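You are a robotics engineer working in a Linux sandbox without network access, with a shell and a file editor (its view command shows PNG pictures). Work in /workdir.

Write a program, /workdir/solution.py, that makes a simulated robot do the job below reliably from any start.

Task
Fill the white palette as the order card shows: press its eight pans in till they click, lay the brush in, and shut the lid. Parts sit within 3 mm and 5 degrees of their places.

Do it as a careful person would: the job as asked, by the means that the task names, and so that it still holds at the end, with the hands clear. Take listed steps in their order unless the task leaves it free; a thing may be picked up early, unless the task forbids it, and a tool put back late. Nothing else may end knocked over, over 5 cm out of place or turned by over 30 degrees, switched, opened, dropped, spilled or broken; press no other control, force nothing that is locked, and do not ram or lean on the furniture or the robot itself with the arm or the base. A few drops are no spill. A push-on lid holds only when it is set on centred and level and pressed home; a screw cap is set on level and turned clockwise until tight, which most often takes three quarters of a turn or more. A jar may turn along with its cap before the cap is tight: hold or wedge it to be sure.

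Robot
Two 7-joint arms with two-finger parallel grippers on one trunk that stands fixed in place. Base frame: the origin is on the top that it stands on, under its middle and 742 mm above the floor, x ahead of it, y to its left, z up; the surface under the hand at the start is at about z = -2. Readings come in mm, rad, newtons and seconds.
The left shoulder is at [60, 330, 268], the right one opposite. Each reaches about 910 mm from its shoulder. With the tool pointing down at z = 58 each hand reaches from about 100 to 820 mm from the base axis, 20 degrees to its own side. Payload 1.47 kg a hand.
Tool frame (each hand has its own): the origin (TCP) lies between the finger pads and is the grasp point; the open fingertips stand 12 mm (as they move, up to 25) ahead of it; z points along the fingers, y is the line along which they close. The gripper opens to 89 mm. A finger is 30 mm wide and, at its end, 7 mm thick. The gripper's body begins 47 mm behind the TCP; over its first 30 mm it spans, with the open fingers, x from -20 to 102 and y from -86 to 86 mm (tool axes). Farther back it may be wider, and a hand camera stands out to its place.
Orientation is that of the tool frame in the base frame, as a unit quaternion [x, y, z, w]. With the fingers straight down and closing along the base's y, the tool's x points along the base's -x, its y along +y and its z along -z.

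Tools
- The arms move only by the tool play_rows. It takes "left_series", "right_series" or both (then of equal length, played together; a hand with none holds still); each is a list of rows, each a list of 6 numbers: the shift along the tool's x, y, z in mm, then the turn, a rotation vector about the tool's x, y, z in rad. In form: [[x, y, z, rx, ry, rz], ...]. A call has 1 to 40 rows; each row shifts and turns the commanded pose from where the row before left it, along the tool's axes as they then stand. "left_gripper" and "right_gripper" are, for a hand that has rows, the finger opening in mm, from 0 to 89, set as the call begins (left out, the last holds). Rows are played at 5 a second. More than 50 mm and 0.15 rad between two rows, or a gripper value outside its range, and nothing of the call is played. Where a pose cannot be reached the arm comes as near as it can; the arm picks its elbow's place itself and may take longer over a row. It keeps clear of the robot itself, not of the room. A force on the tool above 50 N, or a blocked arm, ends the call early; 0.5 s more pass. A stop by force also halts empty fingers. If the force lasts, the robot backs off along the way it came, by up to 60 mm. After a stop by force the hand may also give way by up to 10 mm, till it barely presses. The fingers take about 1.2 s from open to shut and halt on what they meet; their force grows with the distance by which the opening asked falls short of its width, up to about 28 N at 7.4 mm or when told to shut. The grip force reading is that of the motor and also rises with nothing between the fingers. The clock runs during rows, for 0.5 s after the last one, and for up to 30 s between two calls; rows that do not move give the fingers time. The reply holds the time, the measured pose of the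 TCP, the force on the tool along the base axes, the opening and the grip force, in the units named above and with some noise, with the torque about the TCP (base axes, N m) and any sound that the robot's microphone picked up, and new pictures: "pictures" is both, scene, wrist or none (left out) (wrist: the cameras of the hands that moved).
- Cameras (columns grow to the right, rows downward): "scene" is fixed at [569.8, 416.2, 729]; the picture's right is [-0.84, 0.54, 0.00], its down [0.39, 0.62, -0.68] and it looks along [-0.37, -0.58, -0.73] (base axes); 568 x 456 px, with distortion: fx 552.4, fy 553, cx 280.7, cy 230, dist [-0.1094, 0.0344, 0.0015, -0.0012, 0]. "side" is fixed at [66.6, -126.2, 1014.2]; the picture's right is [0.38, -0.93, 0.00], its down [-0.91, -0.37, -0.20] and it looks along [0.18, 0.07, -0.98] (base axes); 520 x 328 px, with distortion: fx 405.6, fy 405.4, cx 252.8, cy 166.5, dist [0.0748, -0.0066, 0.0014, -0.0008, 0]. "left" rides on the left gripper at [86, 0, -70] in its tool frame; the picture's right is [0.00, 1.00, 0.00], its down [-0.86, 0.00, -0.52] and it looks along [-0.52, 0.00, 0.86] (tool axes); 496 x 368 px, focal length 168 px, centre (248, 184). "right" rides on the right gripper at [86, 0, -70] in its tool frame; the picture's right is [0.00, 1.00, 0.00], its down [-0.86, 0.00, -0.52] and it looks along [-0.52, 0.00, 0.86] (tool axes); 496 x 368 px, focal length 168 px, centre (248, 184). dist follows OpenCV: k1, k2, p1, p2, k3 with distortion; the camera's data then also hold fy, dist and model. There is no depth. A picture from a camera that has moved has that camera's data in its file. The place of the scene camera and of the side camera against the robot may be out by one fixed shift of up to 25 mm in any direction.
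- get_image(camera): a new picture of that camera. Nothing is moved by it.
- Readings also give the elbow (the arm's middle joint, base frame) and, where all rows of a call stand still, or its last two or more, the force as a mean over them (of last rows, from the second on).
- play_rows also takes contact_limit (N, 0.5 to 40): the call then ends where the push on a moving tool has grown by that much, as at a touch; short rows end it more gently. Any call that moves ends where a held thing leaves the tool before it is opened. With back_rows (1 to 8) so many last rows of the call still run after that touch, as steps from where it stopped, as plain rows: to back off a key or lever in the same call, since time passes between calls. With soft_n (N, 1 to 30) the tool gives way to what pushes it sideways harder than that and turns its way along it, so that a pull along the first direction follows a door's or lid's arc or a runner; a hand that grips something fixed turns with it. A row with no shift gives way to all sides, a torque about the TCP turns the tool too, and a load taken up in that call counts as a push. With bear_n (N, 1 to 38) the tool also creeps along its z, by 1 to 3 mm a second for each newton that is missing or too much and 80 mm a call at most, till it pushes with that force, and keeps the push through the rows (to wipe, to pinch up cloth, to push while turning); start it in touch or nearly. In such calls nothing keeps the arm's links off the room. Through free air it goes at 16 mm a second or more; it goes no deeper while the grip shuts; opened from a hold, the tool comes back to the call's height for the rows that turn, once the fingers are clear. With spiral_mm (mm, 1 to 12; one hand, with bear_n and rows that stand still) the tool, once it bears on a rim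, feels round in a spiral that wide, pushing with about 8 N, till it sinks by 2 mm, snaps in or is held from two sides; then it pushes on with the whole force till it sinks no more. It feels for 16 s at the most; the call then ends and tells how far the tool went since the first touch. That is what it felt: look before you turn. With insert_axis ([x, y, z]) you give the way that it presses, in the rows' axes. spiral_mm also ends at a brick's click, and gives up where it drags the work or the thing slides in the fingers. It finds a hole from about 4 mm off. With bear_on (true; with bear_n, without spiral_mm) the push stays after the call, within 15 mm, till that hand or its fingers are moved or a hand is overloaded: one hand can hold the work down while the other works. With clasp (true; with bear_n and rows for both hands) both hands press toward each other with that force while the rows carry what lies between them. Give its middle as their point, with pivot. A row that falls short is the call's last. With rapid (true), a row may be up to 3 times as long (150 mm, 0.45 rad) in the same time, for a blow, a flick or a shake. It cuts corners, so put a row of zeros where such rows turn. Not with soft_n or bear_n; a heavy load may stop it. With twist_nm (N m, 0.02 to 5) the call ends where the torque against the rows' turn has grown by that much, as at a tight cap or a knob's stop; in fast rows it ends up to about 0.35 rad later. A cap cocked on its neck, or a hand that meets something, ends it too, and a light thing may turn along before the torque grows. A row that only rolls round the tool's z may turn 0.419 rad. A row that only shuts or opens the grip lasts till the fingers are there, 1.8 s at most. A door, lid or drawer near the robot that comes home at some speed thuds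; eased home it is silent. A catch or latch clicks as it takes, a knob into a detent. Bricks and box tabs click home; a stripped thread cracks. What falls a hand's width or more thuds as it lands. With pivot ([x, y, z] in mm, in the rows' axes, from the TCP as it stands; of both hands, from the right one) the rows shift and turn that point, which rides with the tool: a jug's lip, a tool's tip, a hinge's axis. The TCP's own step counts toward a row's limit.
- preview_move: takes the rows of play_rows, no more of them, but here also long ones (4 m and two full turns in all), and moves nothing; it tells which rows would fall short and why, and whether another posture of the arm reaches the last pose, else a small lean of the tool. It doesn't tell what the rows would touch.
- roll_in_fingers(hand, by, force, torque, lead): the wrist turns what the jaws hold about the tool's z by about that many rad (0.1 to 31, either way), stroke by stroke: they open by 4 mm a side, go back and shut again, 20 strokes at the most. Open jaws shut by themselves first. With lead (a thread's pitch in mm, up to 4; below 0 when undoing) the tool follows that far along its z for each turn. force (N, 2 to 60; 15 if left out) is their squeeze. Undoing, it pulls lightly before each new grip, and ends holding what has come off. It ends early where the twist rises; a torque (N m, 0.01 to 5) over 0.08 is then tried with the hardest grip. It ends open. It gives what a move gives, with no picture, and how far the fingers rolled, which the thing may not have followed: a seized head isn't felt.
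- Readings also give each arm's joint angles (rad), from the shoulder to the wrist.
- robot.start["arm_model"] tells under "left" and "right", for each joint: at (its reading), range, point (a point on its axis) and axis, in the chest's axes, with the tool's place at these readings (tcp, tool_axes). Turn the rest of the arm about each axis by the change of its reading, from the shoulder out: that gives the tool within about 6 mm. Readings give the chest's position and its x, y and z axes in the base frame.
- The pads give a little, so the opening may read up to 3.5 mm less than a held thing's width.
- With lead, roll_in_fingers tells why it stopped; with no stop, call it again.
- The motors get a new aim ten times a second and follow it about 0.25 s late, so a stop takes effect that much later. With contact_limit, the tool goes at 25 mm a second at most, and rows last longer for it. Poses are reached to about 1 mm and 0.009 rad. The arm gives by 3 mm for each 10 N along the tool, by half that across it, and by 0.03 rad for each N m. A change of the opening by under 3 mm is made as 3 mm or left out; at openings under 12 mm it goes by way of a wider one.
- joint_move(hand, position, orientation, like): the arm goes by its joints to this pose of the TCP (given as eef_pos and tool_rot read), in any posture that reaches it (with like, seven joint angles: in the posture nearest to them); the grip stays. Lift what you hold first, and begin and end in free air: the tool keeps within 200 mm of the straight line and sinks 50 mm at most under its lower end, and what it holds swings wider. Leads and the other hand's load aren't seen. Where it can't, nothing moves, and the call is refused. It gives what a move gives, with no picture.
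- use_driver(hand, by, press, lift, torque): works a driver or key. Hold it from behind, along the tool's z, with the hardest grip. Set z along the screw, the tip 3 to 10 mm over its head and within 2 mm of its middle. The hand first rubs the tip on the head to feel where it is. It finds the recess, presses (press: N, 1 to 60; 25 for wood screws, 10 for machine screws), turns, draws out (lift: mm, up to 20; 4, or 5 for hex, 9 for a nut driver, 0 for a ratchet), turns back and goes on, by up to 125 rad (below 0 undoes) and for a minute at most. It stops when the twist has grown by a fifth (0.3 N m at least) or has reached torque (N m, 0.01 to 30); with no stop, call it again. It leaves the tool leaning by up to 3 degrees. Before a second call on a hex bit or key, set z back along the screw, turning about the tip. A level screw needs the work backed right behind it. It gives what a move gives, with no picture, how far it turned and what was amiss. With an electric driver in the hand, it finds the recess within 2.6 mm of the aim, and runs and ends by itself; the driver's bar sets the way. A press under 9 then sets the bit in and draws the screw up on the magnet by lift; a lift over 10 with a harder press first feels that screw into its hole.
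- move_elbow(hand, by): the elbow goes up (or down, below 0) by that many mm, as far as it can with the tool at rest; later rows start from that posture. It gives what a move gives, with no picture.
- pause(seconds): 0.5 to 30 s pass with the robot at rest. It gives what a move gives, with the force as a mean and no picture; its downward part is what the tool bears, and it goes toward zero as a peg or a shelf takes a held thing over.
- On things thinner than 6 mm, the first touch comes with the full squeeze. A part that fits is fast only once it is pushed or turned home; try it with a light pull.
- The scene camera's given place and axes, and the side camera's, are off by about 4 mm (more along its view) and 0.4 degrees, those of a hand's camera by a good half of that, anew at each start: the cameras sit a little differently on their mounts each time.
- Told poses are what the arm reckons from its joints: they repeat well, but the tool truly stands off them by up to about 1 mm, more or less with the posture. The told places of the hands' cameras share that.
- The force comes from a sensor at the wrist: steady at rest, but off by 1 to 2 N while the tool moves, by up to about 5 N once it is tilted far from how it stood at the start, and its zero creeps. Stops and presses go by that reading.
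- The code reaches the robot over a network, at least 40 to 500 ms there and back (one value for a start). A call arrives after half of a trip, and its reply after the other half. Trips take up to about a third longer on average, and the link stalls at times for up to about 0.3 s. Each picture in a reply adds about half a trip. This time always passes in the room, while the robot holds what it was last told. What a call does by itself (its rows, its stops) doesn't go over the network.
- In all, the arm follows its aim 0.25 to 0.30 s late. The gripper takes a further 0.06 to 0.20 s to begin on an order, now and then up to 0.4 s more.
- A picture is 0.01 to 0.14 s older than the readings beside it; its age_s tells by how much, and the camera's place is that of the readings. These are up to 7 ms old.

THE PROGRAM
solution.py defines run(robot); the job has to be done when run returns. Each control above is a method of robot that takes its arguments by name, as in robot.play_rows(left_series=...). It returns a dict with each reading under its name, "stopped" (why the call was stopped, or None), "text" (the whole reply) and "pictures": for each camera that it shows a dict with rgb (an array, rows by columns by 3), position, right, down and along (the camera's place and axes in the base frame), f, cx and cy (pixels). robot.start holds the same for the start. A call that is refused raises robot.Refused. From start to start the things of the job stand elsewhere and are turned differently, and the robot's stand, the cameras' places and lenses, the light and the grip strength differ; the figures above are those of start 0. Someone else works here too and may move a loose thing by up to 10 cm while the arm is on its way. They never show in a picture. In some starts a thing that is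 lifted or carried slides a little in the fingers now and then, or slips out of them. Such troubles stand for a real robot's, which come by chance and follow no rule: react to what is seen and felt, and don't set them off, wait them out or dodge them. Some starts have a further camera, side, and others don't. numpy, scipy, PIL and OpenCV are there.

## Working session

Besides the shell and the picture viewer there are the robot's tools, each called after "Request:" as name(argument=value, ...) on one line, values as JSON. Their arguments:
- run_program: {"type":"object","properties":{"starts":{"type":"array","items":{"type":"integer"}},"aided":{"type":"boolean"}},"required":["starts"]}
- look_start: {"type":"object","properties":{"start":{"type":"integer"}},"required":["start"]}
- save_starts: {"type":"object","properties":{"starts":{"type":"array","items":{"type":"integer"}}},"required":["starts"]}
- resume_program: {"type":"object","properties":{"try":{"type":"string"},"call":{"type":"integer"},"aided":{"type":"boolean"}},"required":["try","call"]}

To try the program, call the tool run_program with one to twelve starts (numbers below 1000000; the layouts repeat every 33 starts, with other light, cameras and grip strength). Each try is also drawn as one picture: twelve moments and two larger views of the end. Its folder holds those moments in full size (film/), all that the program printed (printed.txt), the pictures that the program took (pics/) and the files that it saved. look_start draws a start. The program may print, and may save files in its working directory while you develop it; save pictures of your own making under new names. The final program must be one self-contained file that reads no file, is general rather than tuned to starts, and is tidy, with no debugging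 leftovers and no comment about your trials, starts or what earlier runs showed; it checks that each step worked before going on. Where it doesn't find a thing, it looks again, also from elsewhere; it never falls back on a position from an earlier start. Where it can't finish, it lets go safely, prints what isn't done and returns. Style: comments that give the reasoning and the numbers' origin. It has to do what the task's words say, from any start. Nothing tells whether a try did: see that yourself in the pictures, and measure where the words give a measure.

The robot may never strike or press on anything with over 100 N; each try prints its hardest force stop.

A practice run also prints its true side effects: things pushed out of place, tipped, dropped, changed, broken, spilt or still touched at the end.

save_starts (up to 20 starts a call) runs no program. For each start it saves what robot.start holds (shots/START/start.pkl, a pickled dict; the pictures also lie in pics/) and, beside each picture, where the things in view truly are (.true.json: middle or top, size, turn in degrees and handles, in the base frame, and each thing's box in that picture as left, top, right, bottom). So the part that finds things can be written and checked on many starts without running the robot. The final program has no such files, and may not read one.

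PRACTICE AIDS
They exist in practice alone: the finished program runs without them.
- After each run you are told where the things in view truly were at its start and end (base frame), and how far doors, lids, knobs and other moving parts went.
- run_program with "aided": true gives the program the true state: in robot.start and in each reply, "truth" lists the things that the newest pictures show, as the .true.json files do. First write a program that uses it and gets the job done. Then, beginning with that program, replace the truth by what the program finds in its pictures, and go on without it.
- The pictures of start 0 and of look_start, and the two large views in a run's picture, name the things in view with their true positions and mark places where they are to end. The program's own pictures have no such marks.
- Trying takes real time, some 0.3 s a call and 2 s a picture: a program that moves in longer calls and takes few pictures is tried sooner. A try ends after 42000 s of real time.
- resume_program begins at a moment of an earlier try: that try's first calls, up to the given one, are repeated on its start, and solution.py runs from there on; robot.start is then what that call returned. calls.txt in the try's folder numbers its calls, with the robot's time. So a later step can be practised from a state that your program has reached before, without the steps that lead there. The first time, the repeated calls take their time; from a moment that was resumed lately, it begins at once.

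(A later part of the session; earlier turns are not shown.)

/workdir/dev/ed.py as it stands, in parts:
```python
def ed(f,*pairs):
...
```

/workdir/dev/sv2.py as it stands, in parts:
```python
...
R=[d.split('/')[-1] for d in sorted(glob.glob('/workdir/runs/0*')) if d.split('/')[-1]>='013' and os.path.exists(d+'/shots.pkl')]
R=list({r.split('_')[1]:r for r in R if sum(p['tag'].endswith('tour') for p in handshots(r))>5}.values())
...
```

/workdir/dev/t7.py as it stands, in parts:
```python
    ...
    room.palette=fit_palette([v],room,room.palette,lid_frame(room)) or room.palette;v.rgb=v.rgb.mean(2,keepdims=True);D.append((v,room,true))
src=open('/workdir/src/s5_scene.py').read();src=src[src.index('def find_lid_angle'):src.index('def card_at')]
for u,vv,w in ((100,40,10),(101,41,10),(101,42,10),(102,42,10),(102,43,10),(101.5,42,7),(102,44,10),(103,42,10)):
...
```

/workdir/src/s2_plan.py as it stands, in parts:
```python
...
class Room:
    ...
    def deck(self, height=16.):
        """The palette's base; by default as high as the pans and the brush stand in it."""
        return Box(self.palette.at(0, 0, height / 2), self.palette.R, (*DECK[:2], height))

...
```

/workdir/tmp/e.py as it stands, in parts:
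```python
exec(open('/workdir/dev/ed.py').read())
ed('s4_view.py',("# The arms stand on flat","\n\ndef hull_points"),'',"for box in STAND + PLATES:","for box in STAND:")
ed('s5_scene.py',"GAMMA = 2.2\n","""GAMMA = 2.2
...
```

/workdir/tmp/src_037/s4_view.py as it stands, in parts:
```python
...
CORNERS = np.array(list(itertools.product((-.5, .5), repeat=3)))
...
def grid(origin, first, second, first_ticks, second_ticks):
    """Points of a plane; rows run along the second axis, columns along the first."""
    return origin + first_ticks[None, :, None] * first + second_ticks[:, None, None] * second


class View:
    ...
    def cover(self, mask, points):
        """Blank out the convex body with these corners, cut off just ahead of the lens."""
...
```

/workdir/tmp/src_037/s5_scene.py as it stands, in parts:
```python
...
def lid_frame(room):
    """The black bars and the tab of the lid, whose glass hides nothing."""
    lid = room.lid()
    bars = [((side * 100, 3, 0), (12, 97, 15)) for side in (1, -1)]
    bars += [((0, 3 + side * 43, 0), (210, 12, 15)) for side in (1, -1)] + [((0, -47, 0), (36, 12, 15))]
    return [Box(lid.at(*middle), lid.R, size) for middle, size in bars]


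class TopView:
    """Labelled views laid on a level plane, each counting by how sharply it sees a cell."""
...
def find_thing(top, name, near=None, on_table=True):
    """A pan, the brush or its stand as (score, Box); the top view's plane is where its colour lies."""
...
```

```bash
cd /workdir && cat src/s4* src/s5* | head -c 29000
```

```text
# =============================================================================================
# Vision: pictures, and outlines fitted to them
# =============================================================================================
CORNERS = np.array(list(itertools.product((-.5, .5), repeat=3)))
RING = turn(2, np.linspace(0, 2 * np.pi, 16, endpoint=False))[:, :, 0]
BALL = np.concatenate([np.roll(RING, k, axis=1) for k in range(3)])


def hull_points(box):
    if not box.rounding:
        return box.p + (CORNERS * box.size) @ box.R.T
    core = CORNERS * (box.size - [2 * box.rounding, 2 * box.rounding, 0])
    return box.p + (core[:, None] + RING * box.rounding).reshape(-1, 3) @ box.R.T


def grid(origin, first, second, first_ticks, second_ticks):
    """Points of a plane; rows run along the second axis, columns along the first."""
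    return origin + first_ticks[None, :, None] * first + second_ticks[:, None, None] * second


class View:
    """A hand camera's picture, with the pixels marked in which the robot itself is seen."""

    def __init__(self, picture, tool_pose, opening, posture, offset):
        self.rgb = picture['rgb'].astype(np.float32)
        self.p, self.R = tool_pose
        self.opening = opening
        self.tones = self.labels = None
        self.origin = np.array(picture['position']) + self.R @ offset
        self.axes = np.array([picture['right'], picture['down'], picture['along']]).T
        self.f, self.centre = picture['f'], np.array([picture['cx'], picture['cy']]) - .5
        self.free = np.ones(self.rgb.shape[:2], np.float32)
        y, z = opening / 2, finger_reach(opening)
        for side in (1, -1):
            tip, finger, knuckle, body = [self.p + (CORNERS * size + middle) * [1, side, 1] @ self.R.T for middle, size in (
                ((0, y + 3, z - 7), (32, 9, 16)), ((0, y + 5, z - 28), (33, 14, 28)),
                ((0, y + 17, z - 56), (26, 36, 28)), ((0, 45, -59), (46, 90, 26)))]
            for part in (tip, finger, knuckle, body):
                self.cover(self.free, part)
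        for hand in HANDS:
            centres, radii = arm_spheres(hand, posture[hand], np.zeros((0, 4)))
            for centre, radius in zip(centres[0], radii):
                if (centre - self.origin) @ self.axes[:, 2] > radius / 2:
                    self.cover(self.free, centre + BALL * (radius + 3))
        for box in STAND:
            self.cover(self.free, hull_points(box))

    def project(self, points):
        local = (points - self.origin) @ self.axes
        return self.centre + self.f * local[..., :2] / local[..., 2:].clip(2)

    def cover(self, mask, points):
        """Blank out the convex body with these corners, cut off just ahead of the lens."""
        depth = (points - self.origin) @ self.axes[:, 2:] - 3
        ahead = depth[:, 0] > 0
        if ahead.any():
            near, far = depth[ahead, None], -depth[~ahead]
            cuts = (far * points[ahead, None] + near * points[~ahead]) / (near + far)
            pixels = self.project(np.r_[points[ahead], cuts.reshape(-1, 3)])
            cv2.fillConvexPoly(mask, cv2.convexHull(pixels.round().astype(np.int32)), 0)

    def without(self, boxes):
        """The free pixels, less those that the boxes hide."""
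        mask = self.free.copy()
        for box in boxes:
            self.cover(mask, hull_points(box))
        return mask

    def sample(self, image, points):
        return lookup(image, self.project(points))


def lookup(image, pixels):
    """The image's values at pixel positions of any shape; zero outside."""
    flat = pixels.astype(np.float32).reshape(-1, pixels.shape[-2], 2)
    parts = [cv2.remap(image, flat[i:i + 30000], None, cv2.INTER_LINEAR) for i in range(0, len(flat), 30000)]
    return np.concatenate(parts).reshape(pixels.shape[:-1] + image.shape[2:])


def edge(a, b, bright, spacing=2.):
    """Points along an edge, short of its corners, as (point, direction, direction to the bright side)."""
    a, b = np.array(a, float), np.array(b, float)
    length = np.linalg.norm(b - a)
    along = (b - a) / length
    points = np.linspace(a + 2 * along, b - 2 * along, max(int(length / spacing), 2))
    return np.stack(np.broadcast_arrays(points, along, np.array(bright, float)), 1)


def find_edges(view, grey, mask, edges, reach):
    """For each edge point the steepest rise across it within reach pixels: (pixel, normal, trust)."""
    at = view.project(edges[:, 0])
    normal = (view.project(edges[:, 0] + edges[:, 1]) - at)[:, ::-1] * [1, -1]
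    normal /= np.linalg.norm(normal, axis=1, keepdims=True) + 1e-9
    normal *= np.sign(((view.project(edges[:, 0] + edges[:, 2]) - at) * normal).sum(1, keepdims=True))
    steps = np.arange(-reach - 1, reach + 1.1, .25)
    line = at[:, None] + steps[:, None] * normal[:, None]
    profile = lookup(grey, line)
    rise = profile[:, 6:] - profile[:, :-6]
    rows, peak = np.arange(len(at)), rise[:, 1:-1].argmax(1) + 1
    before, top, after = (rise[rows, peak + k] for k in (-1, 0, 1))
    fraction = ((before - after) / (2 * (before - 2 * top + after) - 1e-6)).clip(-1, 1)
    found = at + (steps[peak + 3] + .25 * fraction)[:, None] * normal
    contrast = top / (profile[rows, peak + 3] + 10)
    seen = lookup(mask, np.stack([at, found - 1.5 * normal, found + 1.5 * normal])).min(0) > .99
    return found, normal, np.where(seen, ((contrast - .03) / .15).clip(0, 1) * (top >= np.maximum(before, after)), np.nan)


def fit_outline(sights, outline, start, leeway, reaches):
    """Parameters that lay outline(parameters, view) on the edges of the (view, grey, mask) sights.

    leeway says how far each may be expected to lie from its start. Also returns how many of the
    outline's points lie on an edge, and how many are in view.
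    """
    # One more unknown: by how many pixels glare makes the bright side look larger.
    start, leeway = np.r_[start, 0], np.r_[leeway * np.ones(len(start)), .5]
    x = start
    for reach in reaches:
        found = [find_edges(view, grey, mask, outline(x[:-1], view), reach) for view, grey, mask in sights]
        trust = np.concatenate([edges[2] for edges in found])

        def misses(x):
            return np.concatenate([((view.project(outline(x[:-1], view)[:, 0]) - pixel) * normal).sum(1)
                                   for (view, _, _), (pixel, normal, _) in zip(sights, found)]) - x[-1]

        for scale in (reach, reach / 3, reach / 4):
            weight = np.sqrt(np.nan_to_num(trust) / (1 + (misses(x) / scale) ** 2))
            x = least_squares(lambda x: np.r_[weight * misses(x), (x - start) / leeway], x, method='lm').x
    return x[:-1], ((abs(misses(x)) < .6) & (trust > .2)).sum(), np.isfinite(trust).sum()


def camera_error(view):
    """How far the camera sits off its told place (tool axes), from the dark fingers' outline.

    Also returns the share of that outline that was found.
    """
    y, z = view.opening / 2, finger_reach(view.opening)
    finger = np.concatenate([edge((-14, y + .2, z - 1.4), (12, y + .2, z - 1.4), (0, 0, 1)),
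                             edge((-14.1, y + .2, z - 26), (-14.1, y + .2, z - 2), (-1, 0, 0)),
                             edge((16.2, y + .5, z - 2.5), (16.2, y + 7.5, z - 2.5), (0, 0, 1), .8),
                             edge((16.2, y + 7, z - 17), (16.2, y + 7, z - 2), (0, 1, 0)),
                             edge((12, y + 11.1, z - 33), (12, y + 11.1, z - 19), (0, 1, 0))])
    edges = np.concatenate([finger, finger * [1, -1, 1]]) @ view.R.T
    edges[:, 0] += view.p
    grey = view.rgb.mean(2)
    everywhere = np.ones_like(grey)
    normal = find_edges(view, grey, everywhere, edges, 1)[1]
    trials = np.array(list(itertools.product(np.arange(-9, 9.1, 1.5), repeat=3)))
    pixels = view.project(edges[:, 0] - (trials @ view.R.T)[:, None])
    shade = np.log(grey + 20)
    contrast = (lookup(shade, pixels + 2 * normal) - lookup(shade, pixels - 2 * normal)).mean(1)
    error, found, count = fit_outline([(view, grey, everywhere)], lambda x, _: edges - np.outer([1, 0, 0], view.R @ x),
                                      trials[contrast.argmax()], 30, (3, 1.5))
    return error, found / count


# =============================================================================================
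# Vision: finding the things
# =============================================================================================
# Colours as multiples of the table's red, green and blue in the same picture, which cancels a
# camera's cast and exposure, each with the least and most that shade and light scale it by.
PAN_COLOURS = {'white': (1.36, 1.51, 1.75, .5, 1.4), 'pink': (1.38, .92, 1.32, .5, 1.4),
               'gold': (1.22, 1.08, .52, .5, 1.4), 'orange': (1.31, .73, .41, .5, 1.4),
               'teal': (.29, .91, 1.03, .5, 1.4), 'brown': (.63, .46, .41, .5, 1.4),
               'purple': (.72, .43, 1.17, .5, 1.4), 'black': (.32, .34, .42, .3, 1.5),
               'blue': (.35, .53, 1.47, .5, 1.4), 'green': (.85, 1.22, .43, .5, 1.4)}
COLOURS = {**PAN_COLOURS, 'handle': (1.24, 1.07, 1.27, .5, 1.25), 'table': (1., 1., 1., .35, 1.6)}
WHITE = np.array(COLOURS['white'][:3])
GAMMA = 2.2
# The arms stand on thin grey plates, which are in nobody's way but have the colour of black powder.
PLATES = [Box((50, 330 * side, 0), np.eye(3), (186, 136, 60)) for side in (1, -1)]


def tone(colour):
    """Two measures of hue, and brightness, which counts less since shadows change it."""
    r, g, b = np.moveaxis(np.log(colour + .1), -1, 0)
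    return np.stack([r - g, b - g, (r + g + b) / 9], -1)


def table_colour(view, room, known=None):
    """The bare table's colour in a view: midway between the arms, or once that is known, near the hand."""
    middle, half = ((250, 0), 150) if known is None else (view.p[:2], 1.1 * view.origin[2])
    ticks = np.linspace(-half, half, 70)
    points = grid(np.r_[middle, room.table], *np.eye(3)[:2], ticks, ticks)
    colours = view.sample(cv2.blur(view.rgb, (3, 3)), points)[view.sample(view.free, points) > .99]
    if known is not None:
        colours = colours[np.linalg.norm(tone(colours / known)[:, :2], axis=1) < .1]
    return np.median(colours, 0) if len(colours) > 100 or known is None else known


def label(view, table):
    """Give each pixel the nearest of the named colours; table is the table's colour in this view."""
    shades = []
    for name, (*colour, least, most) in COLOURS.items():
        if name not in PAN_COLOURS:  # burnt out, these would look just like white powder
            most = min(most, 230 / (colour[1] * table[1]))
        shades.append(np.outer(np.geomspace(least, most, 8), colour))
    shades = np.concatenate(shades)
    # Sheen adds a little white light to a colour, and the camera clips what is brighter than 255.
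    light = shades ** GAMMA
    shades = np.stack([shades, (light + .05 * light.mean(1, keepdims=True) * WHITE ** GAMMA) ** (1 / GAMMA)], 1)
    samples = tone(np.minimum(shades.reshape(-1, 3), 255 / table)).astype(np.float32)
    view.tones = tone(cv2.GaussianBlur(view.rgb, (0, 0), .6) / table).astype(np.float32)
    view.labels = (view.tones @ samples.T - (samples ** 2).sum(1) / 2).argmax(-1) // 16


def label_values(**parts):
    return np.array([parts.get(name, 0) for name in COLOURS], np.float32)


def powder_labels(name):
    """How much each label counts for a pan. Pale pink and warm white come close to the handle's colour."""
    return {name: 1, 'handle': .5 * (name in ('pink', 'white'))}


def lid_frame(room):
    """The black bars and the tab of the lid, whose glass hides nothing."""
    lid = room.lid()
    bars = [((side * 100, 3, 0), (12, 97, 15)) for side in (1, -1)]
    bars += [((0, 3 + side * 43, 0), (210, 12, 15)) for side in (1, -1)] + [((0, -47, 0), (36, 12, 15))]
    return [Box(lid.at(*middle), lid.R, size) for middle, size in bars]


class TopView:
    """Labelled views laid on a level plane, each counting by how sharply it sees a cell."""

    def __init__(self, views, z, low, high, step, hidden=()):
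        self.views, self.z, self.low, self.step = views, z, np.array(low, float), step
        self.points = grid(z * UP, *np.eye(3)[:2], np.arange(low[0], high[0], step), np.arange(low[1], high[1], step))
        self.pixels, self.weights = [], []
        for view in views:
            depth = ((self.points - view.origin) @ view.axes[:, 2]).clip(30)
            pixels_per_mm2 = (view.f ** 2 * (view.origin[2] - z) / depth ** 3).astype(np.float32)
            self.pixels.append(view.project(self.points).astype(np.float32))
            # Under 0.04 pixels per square mm a pan's colour is lost in the blur.
            free = lookup(view.without(hidden), self.pixels[-1]) > .99
            self.weights.append(free * (pixels_per_mm2 - .04).clip(0))
        self.seen = (sum(self.weights) > .005).astype(np.float32)

    def mean(self, images):
        total = sum(weight * lookup(image, pixels) for image, pixels, weight in zip(images, self.pixels, self.weights))
        return self.seen * total / (sum(self.weights) + 1e-9)

    def share(self, **parts):
        """How much each cell shows of the named colours, each with the given weight."""
        return self.mean([label_values(**parts)[view.labels] for view in self.views])

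    def contrast(self):
        """The logarithm of each cell's brightness against that of its surroundings."""
        bright = self.mean([3 * view.tones[..., 2] for view in self.views])
        return bright - self.blurred(bright, 100) / (self.blurred(self.seen, 100) + 1e-3)

    def sees(self, box):
        """The share of a thing's place that is in view."""
        points = box.p[:2] + patch(box.size) @ box.R[:2, :2].T
        return lookup(self.seen, (points - self.low) / self.step).mean()

    def hide(self, box, margin=2.):
        self.seen[(abs(box.local(self.points))[..., :2] < box.size[:2] / 2 + margin).all(2)] = 0

    def blurred(self, share, size):
        return cv2.blur(share, (int(size / self.step) | 1,) * 2, borderType=cv2.BORDER_CONSTANT)

    def gather(self, image, points, trials):
        """The means of an image's channels over the points, set at each trial's (x, y, yaw)."""
        R = turn(2, trials[:, 2])[:, :2, :2].astype(np.float32)
        return lookup(image, (trials[:, None, :2] - self.low + points @ R.transpose(0, 2, 1)) / self.step).mean(1).T

    def match(self, pattern, where, spacing, angles):
        """Where a pattern, a list of (image, points), gathers the highest values: (score, x, y, yaw)."""
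        pattern = [(np.dstack([image, self.seen]), points) for image, points in pattern]

        def score(trials):
            # What is partly hidden earns less, but what speaks against it counts nearly in full.
            return sum(np.minimum(2 * value / (seen + 1), 1.25 * value / (seen + .25))
                       for value, seen in (self.gather(image, points, trials) for image, points in pattern))

        return self.search(score, where, spacing, angles)

    def search(self, score, where, spacing, angles):
        """The best (score, x, y, yaw): first on a grid of that spacing, then ever more finely."""
        skip = max(int(spacing / self.step), 1)
        seeds = self.points[::skip, ::skip, :2][where[::skip, ::skip]]
        if not len(seeds):
            return 0., 0., 0., 0.
        trials = np.concatenate([np.c_[seeds, np.full(len(seeds), angle)] for angle in angles])
        best = trials[np.concatenate([score(part) for part in np.split(trials, len(angles))]).argmax()]
        around = np.array(list(itertools.product(np.linspace(-1, 1, 7), repeat=3)))
        for scale in (1, .5, .25, .25):
            trials = best + around * scale * [spacing, spacing, angles[1] - angles[0]]
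            scores = score(trials)
            best = trials[scores > scores.max() - .005].mean(0)
        return scores.max(), *best


def patch(size, middle=(0, 0), spacing=3.):
    """Points that fill a rectangle."""
    ticks = [np.linspace(-side / 2, side / 2, int(side / spacing) + 1 + (side > 0)) for side in size[:2]]
    return np.array(list(itertools.product(*ticks))) + middle


def border(size, spacing=3.):
    points = patch(size, spacing=spacing)
    return points[(abs(points) > np.array(size[:2]) / 2 - .01).any(1)]


def find_thing(top, name, near=None, on_table=True):
    """A pan, the brush or its stand as (score, Box); the top view's plane is where its colour lies."""
    if name == 'brush':
        share, face, size, sink = top.share(handle=1, pink=.8), HANDLE - [0, 1], BRUSH, 3
    elif name == 'stand':
        share, face, size, sink = top.share(black=1), BRUSH_STAND[:2], BRUSH_STAND, 2
    else:
        share, face, size, sink = top.share(**powder_labels(name)), PAN[:2] - 2, PAN, 4  # the rim is 1 mm wide
    # Sheen makes the table look as grey as white powder and shade as dark as black, so these two also
    # go by how they stand out from what is round them: white by about 0.35, black by 0.8.
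    if name == 'white':
        share *= (top.contrast() / .2).clip(0, 1)
    if name in ('black', 'stand'):
        share += (top.blurred(share, 12) > .2) * top.share(table=1) * (-top.contrast() / .2 - 1.5).clip(0, 1)
    # On a plate of its own colour only its rim sets the pan off, and nothing the stand.
    plate = np.float32(box_distance(top.points, PLATES * (name in ('black', 'stand'))) < 0)
    share *= 1 - plate * (name == 'stand')
    where = (top.blurred(share, face.min()) > .3) & (top.blurred(share * (1 - plate), 2 * face.max()) < .6)
    if near is not None:
        where &= np.linalg.norm(top.points[..., :2] - near.p[:2], axis=2) < 25
    pattern = [(share, patch(face - 2)), (-share * (.5 + 1.5 * plate), border(face + 3)),
               (-.5 * share * (1 - plate), border(face + 7)),
               (.5 * on_table * (top.share(table=1) - top.seen) * (1 - plate), border(face + 24, 6))]
    # The corner of something large passes for a thing that is half hidden, so what is in plain view goes first.
    plain = (top.blurred(top.seen, face.max() + 20) > .9) & (near is None)
    for cells in (where & plain, where):
        score, x, y, yaw = top.match(pattern, cells, 4, np.radians(np.arange(0, 180, 12)))
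        if score > .45:
            break
    if near is not None:
        yaw = near.yaw + wrap(yaw - near.yaw, np.pi)
    return score, Box((x, y, top.z - sink), turn(2, yaw), size)


def rim_gleam(view, pan):
    """By how much the edge of a pan's top that faces the camera is brighter than both its sides."""
    camera = pan.local(view.origin)
    across = abs(camera[:2]).argmax()
    outward, length = pan.R[:, across] * np.sign(camera[across]), PAN[1 - across]
    middle = pan.at(0, 0, PAN[2] / 2) + outward * PAN[across] / 2
    pixel = 1 / np.linalg.norm(view.project(middle + outward) - view.project(middle))
    points = grid(middle, outward, pan.R[:, 1 - across], pixel * np.arange(-7, 7.1, .5), length * np.linspace(-.35, .35, 9))
    shade = np.log(view.sample(view.rgb, points).mean(2) + 20)
    return np.median((shade[:, 6:-6] - np.maximum(shade[:, :-12], shade[:, 12:])).max(1))


def find_face(top, size, where, favour, square, square_yaw):
    """A plain rectangle whose four edges lie in the same place in all views, as (score, x, y, yaw).

    favour tells what to add for each cell, and square what to take off if it lies square to that yaw.
    """
    field = count = 0
    for view, pixels, weight in zip(top.views, top.pixels, top.weights):
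        image = cv2.GaussianBlur(lookup(view.tones, pixels), (0, 0), .7) * np.float32([1, 1, 3])
        dy, dx = np.gradient(image, axis=(0, 1))
        slope, seen = np.sqrt((dx * dx + dy * dy).sum(2)) + 1e-6, np.float32(weight > .05)
        # An edge's direction goes by the doubled angle, so it doesn't matter which side is brighter.
        # Its strength levels off above 3 % a mm, so a faint edge counts nearly as much as a stark one.
        edges = np.dstack([(dx * dx - dy * dy).sum(2), (2 * dx * dy).sum(2), slope ** 2])
        field, count = field + edges * (seen / slope / (slope + .03))[..., None], count + seen
    field = np.dstack([field / count.clip(2)[..., None], favour, square]).astype(np.float32)
    sides = [(sense, patch(size[:2] * along, side * size[:2] * along[::-1] / 2, 2))
             for sense, along in ((1, (0, 1)), (-1, (1, 0))) for side in (1, -1)]

    def score(trials):
        doubled = np.stack([np.cos(2 * trials[:, 2]), np.sin(2 * trials[:, 2])])
        fits = np.array([sense * (top.gather(field, points, trials)[:2] * doubled).sum(0) for sense, points in sides])
        busy, bonus, malus = top.gather(field, patch(size - 9), trials)[2:]
        askew = abs(wrap(trials[:, 2] - square_yaw, np.pi / 2))
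        return (fits.mean(0) + fits.min(0) - busy) / 2 + bonus - malus * (2 - 4 * askew).clip(0, 1)

    return top.search(score, where & (top.blurred(field[..., 2], 30) > .2), 2, np.radians(np.arange(0, 180, 10)))


def find_dropped_pan(views, room, name, low, high, hidden):
    """A pan with any face up as (score, Box); the size tells how it lies.

    Its bare metal mirrors the room and has no colour of its own, so it is found by its outline.
    It may lie on the table or, on the palette, in a hollow, on the deck or on other pans.
    """
    score, pan = find_thing(TopView(views, room.table + 9, low, high, 1.2, [*hidden, room.deck(12), *lid_frame(room)]), name)
    found = [(.45 * score, pan)]  # colour alone has the last word only where no outline is clear
    for order, ground in itertools.product(([0, 1, 2], [2, 1, 0], [2, 0, 1]), (0, 4, 9, 14)):
        size = PAN[order]
        top = TopView(views, room.table + ground + size[2], low, high, 1., hidden)
        below = top.points * [1, 1, 0] + (room.table + 9) * UP
        beside = box_distance(below, [room.deck()])
        seated = box_distance(below, map(room.seat, room.filled)) < 2
        # Powder speaks for or against it. The metal and the palette share white and black with powders,
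        # though, and the palette's lines make rectangles of their own, above all the wells.
        foreign = top.share(**{colour: 1 for colour in PAN_COLOURS if colour not in (name, 'white')})
        own = top.share(**{name: name not in ('white', 'black')})
        favour = .25 * own - (foreign - .5).clip(0) - seated * (ground < 9)
        square = .15 * (beside < 30) + .4 * np.maximum(top.share(black=1) * (beside < 0), seated)
        score, x, y, yaw = find_face(top, size, beside < 15 if ground else beside > 3, favour, square * (1 - own),
                                     room.palette.yaw)
        ground = max(ground, DECK[2]) * room.over_deck(np.array([x, y, 0]))
        found.append((score, Box((x, y, room.table + ground + size[2] / 2), turn(2, yaw), size)))
    return max(found, key=lambda pair: pair[0])


def shows_white(views, pan):
    """Whether a grey pan that lies flat on the table shows white powder rather than its bare bottom.

    From every side the powder is 1.35 to 1.7 times as bright as the table round it, whereas the
    metal mirrors now a lamp and now a dark corner.
    """
    face, ring = [pan.at(0, 0, PAN[2] / 2) + points @ pan.R[:, :2].T for points in (patch(PAN - 11), border(PAN + 26))]
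    evidence = 0
    for view in views:
        gain = 3 * np.subtract(*(np.median(view.sample(view.tones, points)[:, 2]) for points in (face, ring)))
        evidence += view.sample(view.free, ring).min() * np.clip(1.15 - 10 * abs(gain - np.log(1.5)), -1, .6)
    return evidence > 0


def faces_forward(views, pan, name):
    """Whether the powder is on the face to which the pan's thinnest axis points."""
    thin, evidence = pan.size.argmin(), 0
    if name == 'white' and thin == 2:
        return shows_white(views, pan)
    face = np.insert(patch(np.delete(pan.size, thin) - 11), thin, PAN[2] / 2, axis=1) @ pan.R.T
    for view in views:
        facing = pan.local(view.origin)[thin] / np.linalg.norm(view.origin - pan.p)
        points = pan.p + np.sign(facing) * face
        share = view.sample(label_values(**powder_labels(name))[view.labels], points).mean()
        evidence += facing * view.sample(view.free, points).min() * (share - .35)
    return evidence >= 0


def find_held_pan(view, pan):
    """A pan between the fingers, set right along the pads by the edges of its powder, 18 mm apart."""
    ticks = np.arange(-20, 20, .1)
    points = grid(pan.at(0, 0, PAN[2] / 2), pan.R[:, 0], pan.R[:, 1], ticks, np.arange(-10., 10.5))
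    profile = view.sample(view.rgb, points).mean(0)
    slope = np.linalg.norm(ndimage.gaussian_filter1d(profile, 3, axis=0, order=1), axis=1)
    # White powder has faint edges, so the calm between them counts as much as their strength.
    strength = np.log(slope / (profile.mean(1) + 10) + .003)
    score = np.roll(strength, 90) + np.roll(strength, -90) - 2 * ndimage.maximum_filter1d(strength, 125)
    middle = np.where(abs(ticks) < 8, score, -np.inf).argmax()
    ends = [ticks[end - 10 + slope[end - 10:end + 11].argmax()] for end in (middle - 90, middle + 90)]
    return Box(pan.at(np.mean(ends), 0, 0), pan.R, PAN)


def measure_brush(view, brush):
    """The brush set right lengthwise by its pink handle.

    Both ends serve to find that, but only the nearer one to measure: the other is seen at a flat angle.
    """
    ticks, length = np.arange(-70, 70, .25), int(HANDLE[0] / .25)
    toward = brush.R[:, 0] * np.sign(brush.local(view.origin)[0])
    points = grid(brush.at(0, 0, BRUSH[2] / 2), toward, brush.R[:, 1], ticks, np.arange(-2., 2.5))
    rise = ndimage.gaussian_filter1d(view.sample(view.tones, points)[..., 0].mean(0), 5, order=1)
    end = ticks[length + (rise[:-length] - rise[length:]).argmax()]
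    end = ticks[np.where(abs(ticks - end) < 4, rise, np.inf).argmin()]
    return Box(brush.p + toward * (end - HANDLE[0] / 2), brush.R, BRUSH)


def find_palette(top, filled):
    """The palette's rough place from its white deck with the black hollows, as (score, Box)."""
    # In blue the deck is 1.75 times as bright as the table, and the hollows are darker still.
    shade = top.mean([(view.tones @ np.float32([-1 / 3, 2 / 3, 3]) * 2 - .2).clip(-1, 1) for view in top.views])
    light = [patch((24, 30), (side * 84, TROUGH_V), 8) for side in (1, -1)]
    light += [patch((196, 0), (0, v), 8) for v in (-43, -1.5)] + [patch((0, 30), (u, WELL_V), 8) for u in (-99, 99)]
    dark = [patch(WELL - 8, (u, WELL_V), 10) for well, u in enumerate(WELL_U) if well not in filled]
    dark += [patch(TROUGH - 8, (0, TROUGH_V), 10)]
    where = np.minimum(top.blurred(np.float32(shade > .4), 100), top.blurred(np.float32(shade < -.4), 100)) > .03
    score, x, y, yaw = top.match([(shade, np.concatenate(light)), (-shade, np.concatenate(dark))], where, 6,
                                 np.radians(np.arange(0, 360, 5)))
    return score / 2, Box((x, y, top.z - DECK[2]), turn(2, yaw), DECK)


def rectangle(middle, size, bright):
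    """The four edges of a rectangle on the deck, bright outside (1) or inside (-1)."""
    corner = [np.r_[middle + size * [a, b] / 2, DECK[2]] for a, b in ((-1, -1), (1, -1), (1, 1), (-1, 1))]
    outward = [(0, -1, 0), (1, 0, 0), (0, 1, 0), (-1, 0, 0)]
    return [edge(corner[i], corner[(i + 1) % 4], bright * np.array(outward[i]), 2 if i % 2 else 3) for i in range(4)]


def fit_palette(views, room, palette, hidden=()):
    """The palette's exact pose from the edges of its deck, or None if they aren't there."""
    # The hinge blurs the edges at the back, and the pans hide those of their wells.
    sides = [side for outline in (rectangle((0, TROUGH_V), TROUGH, 1), rectangle((0, 0), DECK[:2], -1))
             for side in outline[:2] + outline[3:]]
    for well, u in enumerate(WELL_U):
        sides += rectangle((u, WELL_V), WELL, 1) * (well not in room.filled)
    sides, hidden = np.concatenate(sides), [*hidden] + [room.seat(well, 5) for well in room.filled]
    edges, sights = {}, []
    for view in views:
        # Where the camera sees much of the white wall under an edge, it seems shifted: leave it out.
        ray = palette.local(view.origin) - sides[:, 0]
        edges[view] = sides[(ray * sides[:, 2]).sum(1) > -.25 * ray[:, 2]]
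        # White differs most from the table in blue; blur leaves edges in place only in linear light.
        sights.append((view, 255 * (view.rgb[..., 2] / 255) ** GAMMA, view.without(hidden)))

    def pose(x):
        return palette.p + x[:3], palette.R @ turn(2, x[3] / 100)

    def outline(x, view):
        p, R = pose(x)
        return edges[view] @ R.T + np.outer([1, 0, 0], p)

    x, found, count = fit_outline(sights, outline, np.zeros(4), 30, (4, 2, 1.5))
    share = .5 if len(views) == 1 else .3  # several views never quite agree
    return Box(*pose(x), DECK) if found > share * count + 10 else None


def find_lid_angle(views, room):
    """The angle at which the lid's black frame, a wall 3 mm thick, lies on dark lines in the views."""
    bars = [edge((side * 101.5, -42, 0), (side * 101.5, 20, 0)
```

```bash
cd /workdir && cat src/s4* src/s5* | tail -c +29001
```

```text
, (1, 0, 0)) for side in (1, -1)]
    bars = np.concatenate(bars + [edge((-100, -42, 0), (100, -42, 0), (0, 1, 0), 4)])
    angles = np.radians(np.arange(0, 137, 1.))
    lids = [room.lid(angle) for angle in angles]
    points = np.array([lid.p + bars[:, 0] @ lid.R.T for lid in lids])
    ahead = points + np.array([bars[:, 1] @ lid.R.T for lid in lids])
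    score = count = 0
    for view in views:
        at = view.project(points)
        across = (view.project(ahead) - at)[..., ::-1] * [1, -1]
        depth = ((points - view.origin) @ view.axes[:, 2:]).clip(30)
        across *= (7 * view.f / depth + 1) / (np.linalg.norm(across, axis=2, keepdims=True) + 1e-9)
        lines = np.stack([at - across, at, at + across])
        left, middle, right = lookup(np.log(view.rgb.mean(2) + 20), lines)
        seen = lookup(view.free, lines).min(0) > .99
        score, count = score + (seen * (np.minimum(left, right) - middle).clip(0, .7)).sum(1), count + seen.sum(1)
    return angles[ndimage.gaussian_filter1d(score / (count + 40), 1.5).argmax()]


def card_at(distance, yaw, along=0.):
    """The card's face as a Box whose origin is the middle of its foot, with v up the slope."""
    R = turn(2, yaw - np.pi / 2)
    return Box(R @ [along, distance, 0], R @ turn(0, CARD_SLOPE), (CARD_WIDTH, CARD_LENGTH, 0))


def find_card(views, table):
    """The order card, which leans across the table, from its row of swatches: (score, face)."""
    inked = np.concatenate([patch(SWATCH - 12, (u, SWATCH_V), 24) for u in SWATCH_U]
                           + [patch((230, 0), (0, v), 30) for v in (186, 222)])  # the brush's dark ground
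    blank = np.concatenate([patch((0, 50), (u, SWATCH_V), 17) for u in np.r_[SWATCH_U - 22.2, 180]]
                           + [patch((330, 0), (0, v), 30) for v in (95, 171)]
                           + [patch((30, 30), (u, 204), 15) for u in (-150, 150)])
    pattern = np.c_[np.r_[inked, blank], np.zeros(len(inked) + len(blank))]
    images = [np.dstack([np.log(view.rgb.min(2) + 30) * view.free, view.free]) for view in views]

    def best_of(trials):
        R = turn(2, trials[:, 1] - np.pi / 2)
        local = pattern @ turn(0, CARD_SLOPE).T + np.c_[trials[:, [2, 0]], np.full(len(R), table)][:, None]
        points, scores = local @ R.transpose(0, 2, 1), 0
        for view, image in zip(views, images):
            values = view.sample(image, points)
            (ink, ink_seen), (paper, paper_seen) = values[:, :len(inked)].mean(1).T, values[:, len(inked):].mean(1).T
            # Paper is evenly bright, unlike a mix of table, wall and things.
            mean = paper / (paper_seen + 1e-6)
            uneven = abs(values[:, len(inked):, 0] - mean[:, None] * values[:, len(inked):, 1]).mean(1)
            scores = scores + ((mean - ink / (ink_seen + 1e-6)) * ink_seen * paper_seen - 1.5 * uneven).clip(0)
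        return scores.max(), *trials[scores.argmax()]

    places = np.array(list(itertools.product(np.arange(380., 640, 8), [0], np.arange(-500., 500, 7))))
    best = max(best_of(places + [0, yaw, 0]) for yaw in np.radians(np.arange(-27, 28, 3)))
    around = np.array(list(itertools.product(np.linspace(-1, 1, 9), repeat=3)))
    for scale in (1, 1, .4):
        best = best_of(best[1:] + around * scale * [10, .03, 16])
    face = card_at(*best[1:])
    face.p[2] = table
    return best[0], face


def read_card(views, face):
    """The colours of the swatches from left to right, or None if one is hidden in all views."""
    colours = []
    for u in SWATCH_U:
        swatch, paper = [face.p + np.c_[points, 0 * points[:, 0]] @ face.R.T for points in
                         (patch(SWATCH - 18, (u, SWATCH_V)), patch((80, 110), (u, SWATCH_V - 15)))]
        seen, view = max(((view.sample(view.free, swatch).mean() / np.linalg.norm(view.origin - swatch[0]), view)
                          for view in views), key=lambda pair: pair[0])
        if not seen:
            return None
        # The face is lit otherwise than the table; its paper, as white as the white powder, tells how.
        white = np.percentile(view.sample(view.rgb, paper), 88, axis=0) / WHITE
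        colours.append(np.median(view.sample(view.rgb, swatch)[view.sample(view.free, swatch) > 0], 0) / white)
    known = tone(np.array([colour[:3] for colour in PAN_COLOURS.values()]))
    chosen = linear_sum_assignment(((tone(np.array(colours))[:, None] - known) ** 2).sum(2))[1]
    return [list(PAN_COLOURS)[i] for i in chosen]


def find_cartons(views, table, low, high):
    """Boxes round whatever looks like cardboard both at its foot and 85 mm higher."""
    tops = [TopView(views, table + height, low, high, 5.) for height in (0, 85)]
    brown = [(view.tones @ [1, -1, 0] > .2).astype(np.float32) for view in views]  # cardboard has 0.45, the table 0
    foot, top = [top.mean(brown) > .5 for top in tops]
    # Closing bridges the white labels, and opening removes the pans of like colour.
    solid = ndimage.binary_closing(foot, iterations=7) & ndimage.binary_closing(top | (tops[1].seen == 0), iterations=7)
    blobs, count = ndimage.label(ndimage.binary_opening(solid, iterations=4))
    cells, sharpness, cartons = tops[0].points, sum(tops[0].weights), []
    for blob in range(1, count + 1):
        boxes = []
        for R in turn(2, np.radians(np.arange(0, 90, 3))):
            local = cells[blobs == blob] @ R
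            boxes.append(Box(R @ (local.min(0) + local.max(0)) / 2 + 55 * UP, R, np.ptp(local, axis=0) + [20, 20, 116]))
        # A blob's far side is vague, so the best box is the one that takes in least of what is seen sharply.
        cartons.append(min(boxes, key=lambda box: sharpness[box_distance(cells, [box]) < 0].sum()))
    return cartons
```

```bash
cd /workdir && python - <<'E'
exec(open('/workdir/dev/ed.py').read())
ed('s4_view.py',"""        for side in (1, -1):
            tip, finger, knuckle, body = [self.p + (CORNERS * size + middle) * [1, side, 1] @ self.R.T for middle, size in (
                ((0, y + 3, z - 7), (32, 9, 16)), ((0, y + 5, z - 28), (33, 14, 28)),
                ((0, y + 17, z - 56), (26, 36, 28)), ((0, 45, -59), (46, 90, 26)))]
            for part in (tip, finger, knuckle, body):
                self.cover(self.free, part)
""","""        # Fingertip, finger, knuckle and gripper body, each as (middle, size) in the tool frame.
        parts = [((0, y + 3, z - 7), (32, 9, 16)), ((0, y + 5, z - 28), (33, 14, 28)),
                 ((0, y + 17, z - 56), (26, 36, 28)), ((0, 45, -59), (46, 90, 26))]
        for (middle, size), side in itertools.product(parts, (1, -1)):
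            self.cover(self.free, self.p + (CORNERS * size + middle) * [1, side, 1] @ self.R.T)
""",
"""    return found, normal, np.where(seen, ((contrast - .03) / .15).clip(0, 1) * (top >= np.maximum(before, after)), np.nan)
""","""    trust = ((contrast - .03) / .15).clip(0, 1) * (top >= np.maximum(before, after))
    return found, normal, np.where(seen, trust, np.nan)
""")
ed('s5_scene.py',"""    points = grid(middle, outward, pan.R[:, 1 - across], pixel * np.arange(-7, 7.1, .5), length * np.linspace(-.35, .35, 9))
""","""    ticks = pixel * np.arange(-7, 7.1, .5), length * np.linspace(-.35, .35, 9)
    points = grid(middle, outward, pan.R[:, 1 - across], *ticks)
""",
"""    score, pan = find_thing(TopView(views, room.table + 9, low, high, 1.2, [*hidden, room.deck(12), *lid_frame(room)]), name)
""","""    top = TopView(views, room.table + 9, low, high, 1.2, [*hidden, room.deck(12), *lid_frame(room)])
    score, pan = find_thing(top, name)
""")
E
awk 'length>120{print FILENAME": "FNR}' src/*; dev/mk.sh; cat dev/sv2.py; (python dev/sv2.py 0 > tmp/sv2_0.txt 2>&1 &  python dev/sv2.py 1 > tmp/sv2_1.txt 2>&1; wait; tail -n 15 tmp/sv2_?.txt | cut -c1-200)
```

```text
2275 solution.py
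exec(open('/workdir/dev/sv.py').read().split('if __name__')[0])
R=[d.split('/')[-1] for d in sorted(glob.glob('/workdir/runs/0*')) if d.split('/')[-1]>='013' and os.path.exists(d+'/shots.pkl')]
R=list({r.split('_')[1]:r for r in R if sum(p['tag'].endswith('tour') for p in handshots(r))>5}.values())
for r in R[int(sys.argv[1])::2]:
    e,V,S,face=replay(r);e.notice(V,*AREA,1.5);T={**layout(int(r.split('start')[1])%33),**S[-1]['truth']};o=[]
    for n,tr in e.trust.items():
        t=T.get({'brush':'double brush','stand':'brush stand'}.get(n,n+' eyeshadow pan'))
        err=np.linalg.norm((e.room.things[n].p-t['centre'])[:2]) if t and tr else -1
        if tr<2 or err>5: o.append('%s:%d:%.0f%s'%(n,tr,err,t and np.round(t['centre'][:2]).tolist()))
    print(r,*o)
==> tmp/sv2_0.txt <==
027_start9 brush:2:5[116.0, -238.0] stand:2:5[209.0, -144.0]
031_start165 green:1:1[257.0, -361.0]
031_start169 stand:2:5[415.0, -550.0]
031_start175
031_start177 stand:2:8[363.0, -470.0]
031_start179 brown:1:1[152.0, -376.0]
032_start184 gold:1:0[194.0, 429.0]
034_start187
032_start189
033_start193 purple:1:0[296.0, 6.0]
032_start195 stand:2:6[326.0, -424.0]
034_start198
034_start201 orange:1:2[159.0, -89.0]
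034_start204 blue:1:1[172.0, 181.0]
034_start209 green:0:-1[233.0, -92.0]

==> tmp/sv2_1.txt <==
027_start32
027_start2 stand:2:7[299.0, -384.0]
031_start166
031_start171 blue:1:2[172.0, 181.0]
031_start176 green:0:-1[233.0, -92.0]
031_start178 stand:2:5[245.0, -151.0]
031_start181 stand:2:10[322.0, -403.0]
032_start186 stand:1:4[216.0, -215.0]
032_start188 green:1:2[288.0, -126.0]
033_start192
033_start194 brush:1:1[244.0, -485.0] stand:1:1[250.0, -526.0]
032_start196 brush:1:0[398.0, -480.0] stand:2:5[307.0, -428.0]
034_start199
034_start202
034_start207
```

Request:
run_program(starts=[207,209,201], aided=true)

```text
start 207: the program ran to its end; ended at 641 s after 354 calls; force stops 0; side effects: none; picture: runs/038_start207/film.png
truly, at the start (base frame, mm): refill palette middle [285.0, 184.0, 0.0], turned -72.0 degrees; double brush middle [117.0, -238.0, 0.0], turned -30.0 degrees; white eyeshadow pan middle [194.0, 14.0, -1.0], turned -153.0 degrees; pink eyeshadow pan middle [405.0, 450.0, -1.0], turned -66.0 degrees; gold eyeshadow pan middle [217.0, 478.0, -1.0], turned 27.0 degrees; orange eyeshadow pan middle [146.0, 174.0, -1.0], turned -9.0 degrees; teal eyeshadow pan middle [294.0, 342.0, -1.0], turned 128.0 degrees; brown eyeshadow pan middle [332.0, -64.0, -1.0], turned -30.0 degrees; purple eyeshadow pan middle [340.0, 30.0, -1.0], turned -71.0 degrees; black eyeshadow pan middle [325.0, 556.0, -1.0], turned -92.0 degrees; refill palette lid middle [362.0, 209.0, 37.0], turned to 125.8 degrees (shut 0.0, open 135.0); order card middle [590.0, 238.0, 127.0], turned -104.0 degrees; green eyeshadow pan middle [249.0, -39.0, -1.0], turned -96.0 degrees; blue eyeshadow pan middle [234.0, 367.0, -1.0], turned -99.0 degrees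; carton of empty palettes middle [605.0, 609.0, 49.0], turned -102.0 degrees; brush stand middle [209.0, -144.0, 2.0], turned -8.0 degrees
truly, at the end (base frame, mm): refill palette middle [286.0, 185.0, 0.0], turned -72.0 degrees; double brush middle [307.0, 193.0, 4.0], turned 108.0 degrees; white eyeshadow pan middle [238.0, 258.0, 3.0], turned 108.0 degrees; pink eyeshadow pan middle [246.0, 235.0, 3.0], turned -72.0 degrees; gold eyeshadow pan middle [253.0, 213.0, 3.0], turned 108.0 degrees; orange eyeshadow pan middle [260.0, 190.0, 3.0], turned -73.0 degrees; teal eyeshadow pan middle [268.0, 167.0, 3.0], turned 108.0 degrees; brown eyeshadow pan middle [275.0, 144.0, 3.0], turned 108.0 degrees; purple eyeshadow pan middle [283.0, 121.0, 3.0], turned -72.0 degrees; black eyeshadow pan middle [290.0, 98.0, 3.0], turned -72.0 degrees
truly, parts that move: refill palette lid turns from 0 (shut) to 135 (open) degrees: 125.8 at the start, -0 to 134.3 on the way, -0 at the end
The palette is filled and shut. [354];
time 640.9 cpu 31

start 209: the program ran to its end; ended at 708 s after 408 calls; force stops 0; side effects: none; picture: runs/038_start209/film.png
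truly, at the start (base frame, mm): refill palette middle [315.0, 198.0, 3.0], turned -171.0 degrees; double brush middle [225.0, -97.0, 13.0], turned 46.0 degrees; white eyeshadow pan middle [341.0, 79.0, 2.0], turned 15.0 degrees; pink eyeshadow pan middle [206.0, 394.0, 2.0], turned -160.0 degrees; gold eyeshadow pan middle [44.0, 175.0, 2.0], turned -1.0 degrees; orange eyeshadow pan middle [368.0, 301.0, 2.0], turned 64.0 degrees; teal eyeshadow pan middle [160.0, 255.0, 2.0], turned -46.0 degrees; brown eyeshadow pan middle [245.0, 16.0, 2.0], turned 104.0 degrees; purple eyeshadow pan middle [315.0, -273.0, 2.0], turned -75.0 degrees; black eyeshadow pan middle [213.0, 456.0, 2.0], turned -151.0 degrees; order card middle [584.0, 100.0, 129.0], turned -90.0 degrees; refill palette lid middle [327.0, 118.0, 40.0], turned to 125.8 degrees (shut 0.0, open 135.0); blue eyeshadow pan middle [182.0, 310.0, 2.0], turned -92.0 degrees; green eyeshadow pan middle [233.0, -92.0, 2.0], turned -80.0 degrees; carton of empty palettes middle [523.0, 593.0, 52.0], turned -95.0 degrees; carton of brushes middle [494.0, -317.0, 42.0], turned -80.0 degrees
truly, at the end (base frame, mm): refill palette middle [315.0, 198.0, 3.0], turned -171.0 degrees; double brush middle [320.0, 176.0, 7.0], turned -171.0 degrees; white eyeshadow pan middle [395.0, 233.0, 6.0], turned 8.0 degrees; pink eyeshadow pan middle [371.0, 229.0, 6.0], turned -171.0 degrees; gold eyeshadow pan middle [347.0, 226.0, 6.0], turned -171.0 degrees; orange eyeshadow pan middle [324.0, 222.0, 6.0], turned 9.0 degrees; teal eyeshadow pan middle [300.0, 218.0, 6.0], turned 9.0 degrees; brown eyeshadow pan middle [276.0, 215.0, 6.0], turned -171.0 degrees; purple eyeshadow pan middle [253.0, 211.0, 6.0], turned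 9.0 degrees; black eyeshadow pan middle [229.0, 208.0, 6.0], turned -171.0 degrees; blotter cup middle [239.0, 1119.0, 42.0], turned -71.0 degrees
truly, parts that move: refill palette lid turns from 0 (shut) to 135 (open) degrees: 125.8 at the start, -0 to 131.3 on the way, -0 at the end
the hand is stopped on its way to the brush one [336]; The palette is filled and shut. [408];
time 707.5 cpu 46

start 201: the program ran to its end; ended at 648 s after 377 calls; force stops 0; side effects: none; picture: runs/038_start201/film.png
truly, at the start (base frame, mm): refill palette middle [322.0, -35.0, 5.0], turned -57.0 degrees; double brush middle [305.0, -228.0, 5.0], turned -174.0 degrees; white eyeshadow pan middle [201.0, 118.0, 4.0], turned 21.0 degrees; pink eyeshadow pan middle [330.0, 188.0, 4.0], turned 172.0 degrees; gold eyeshadow pan middle [137.0, 210.0, 4.0], turned 142.0 degrees; orange eyeshadow pan middle [159.0, -89.0, 4.0], turned -122.0 degrees; teal eyeshadow pan middle [244.0, 352.0, 4.0], turned 154.0 degrees; brown eyeshadow pan middle [100.0, -11.0, 4.0], turned 56.0 degrees; purple eyeshadow pan middle [269.0, 118.0, 4.0], turned 98.0 degrees; black eyeshadow pan middle [319.0, 272.0, 4.0], turned 106.0 degrees; order card middle [581.0, 13.0, 132.0], turned -105.0 degrees; refill palette lid middle [390.0, 8.0, 42.0], turned to 125.8 degrees (shut 0.0, open 135.0); carton of empty palettes middle [652.0, 429.0, 54.0], turned -109.0 degrees; green eyeshadow pan middle [217.0, -169.0, 4.0], turned -103.0 degrees; blue eyeshadow pan middle [253.0, 235.0, 4.0], turned -106.0 degrees
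truly, at the end (base frame, mm): refill palette middle [323.0, -35.0, 5.0], turned -57.0 degrees; double brush middle [342.0, -24.0, 9.0], turned 123.0 degrees; white eyeshadow pan middle [258.0, 23.0, 8.0], turned -57.0 degrees; pink eyeshadow pan middle [271.0, 3.0, 8.0], turned 123.0 degrees; gold eyeshadow pan middle [284.0, -17.0, 8.0], turned -57.0 degrees; orange eyeshadow pan middle [297.0, -37.0, 8.0], turned 123.0 degrees; teal eyeshadow pan middle [310.0, -57.0, 8.0], turned -57.0 degrees; brown eyeshadow pan middle [323.0, -78.0, 8.0], turned -57.0 degrees; purple eyeshadow pan middle [336.0, -98.0, 8.0], turned 123.0 degrees; black eyeshadow pan middle [349.0, -118.0, 8.0], turned -57.0 degrees
truly, parts that move: refill palette lid turns from 0 (shut) to 135 (open) degrees: 125.8 at the start, -0 to 131.2 on the way, -0 at the end
the fingers missed the teal one [155]; The palette is filled and shut. [377];
time 647.9 cpu 34
```

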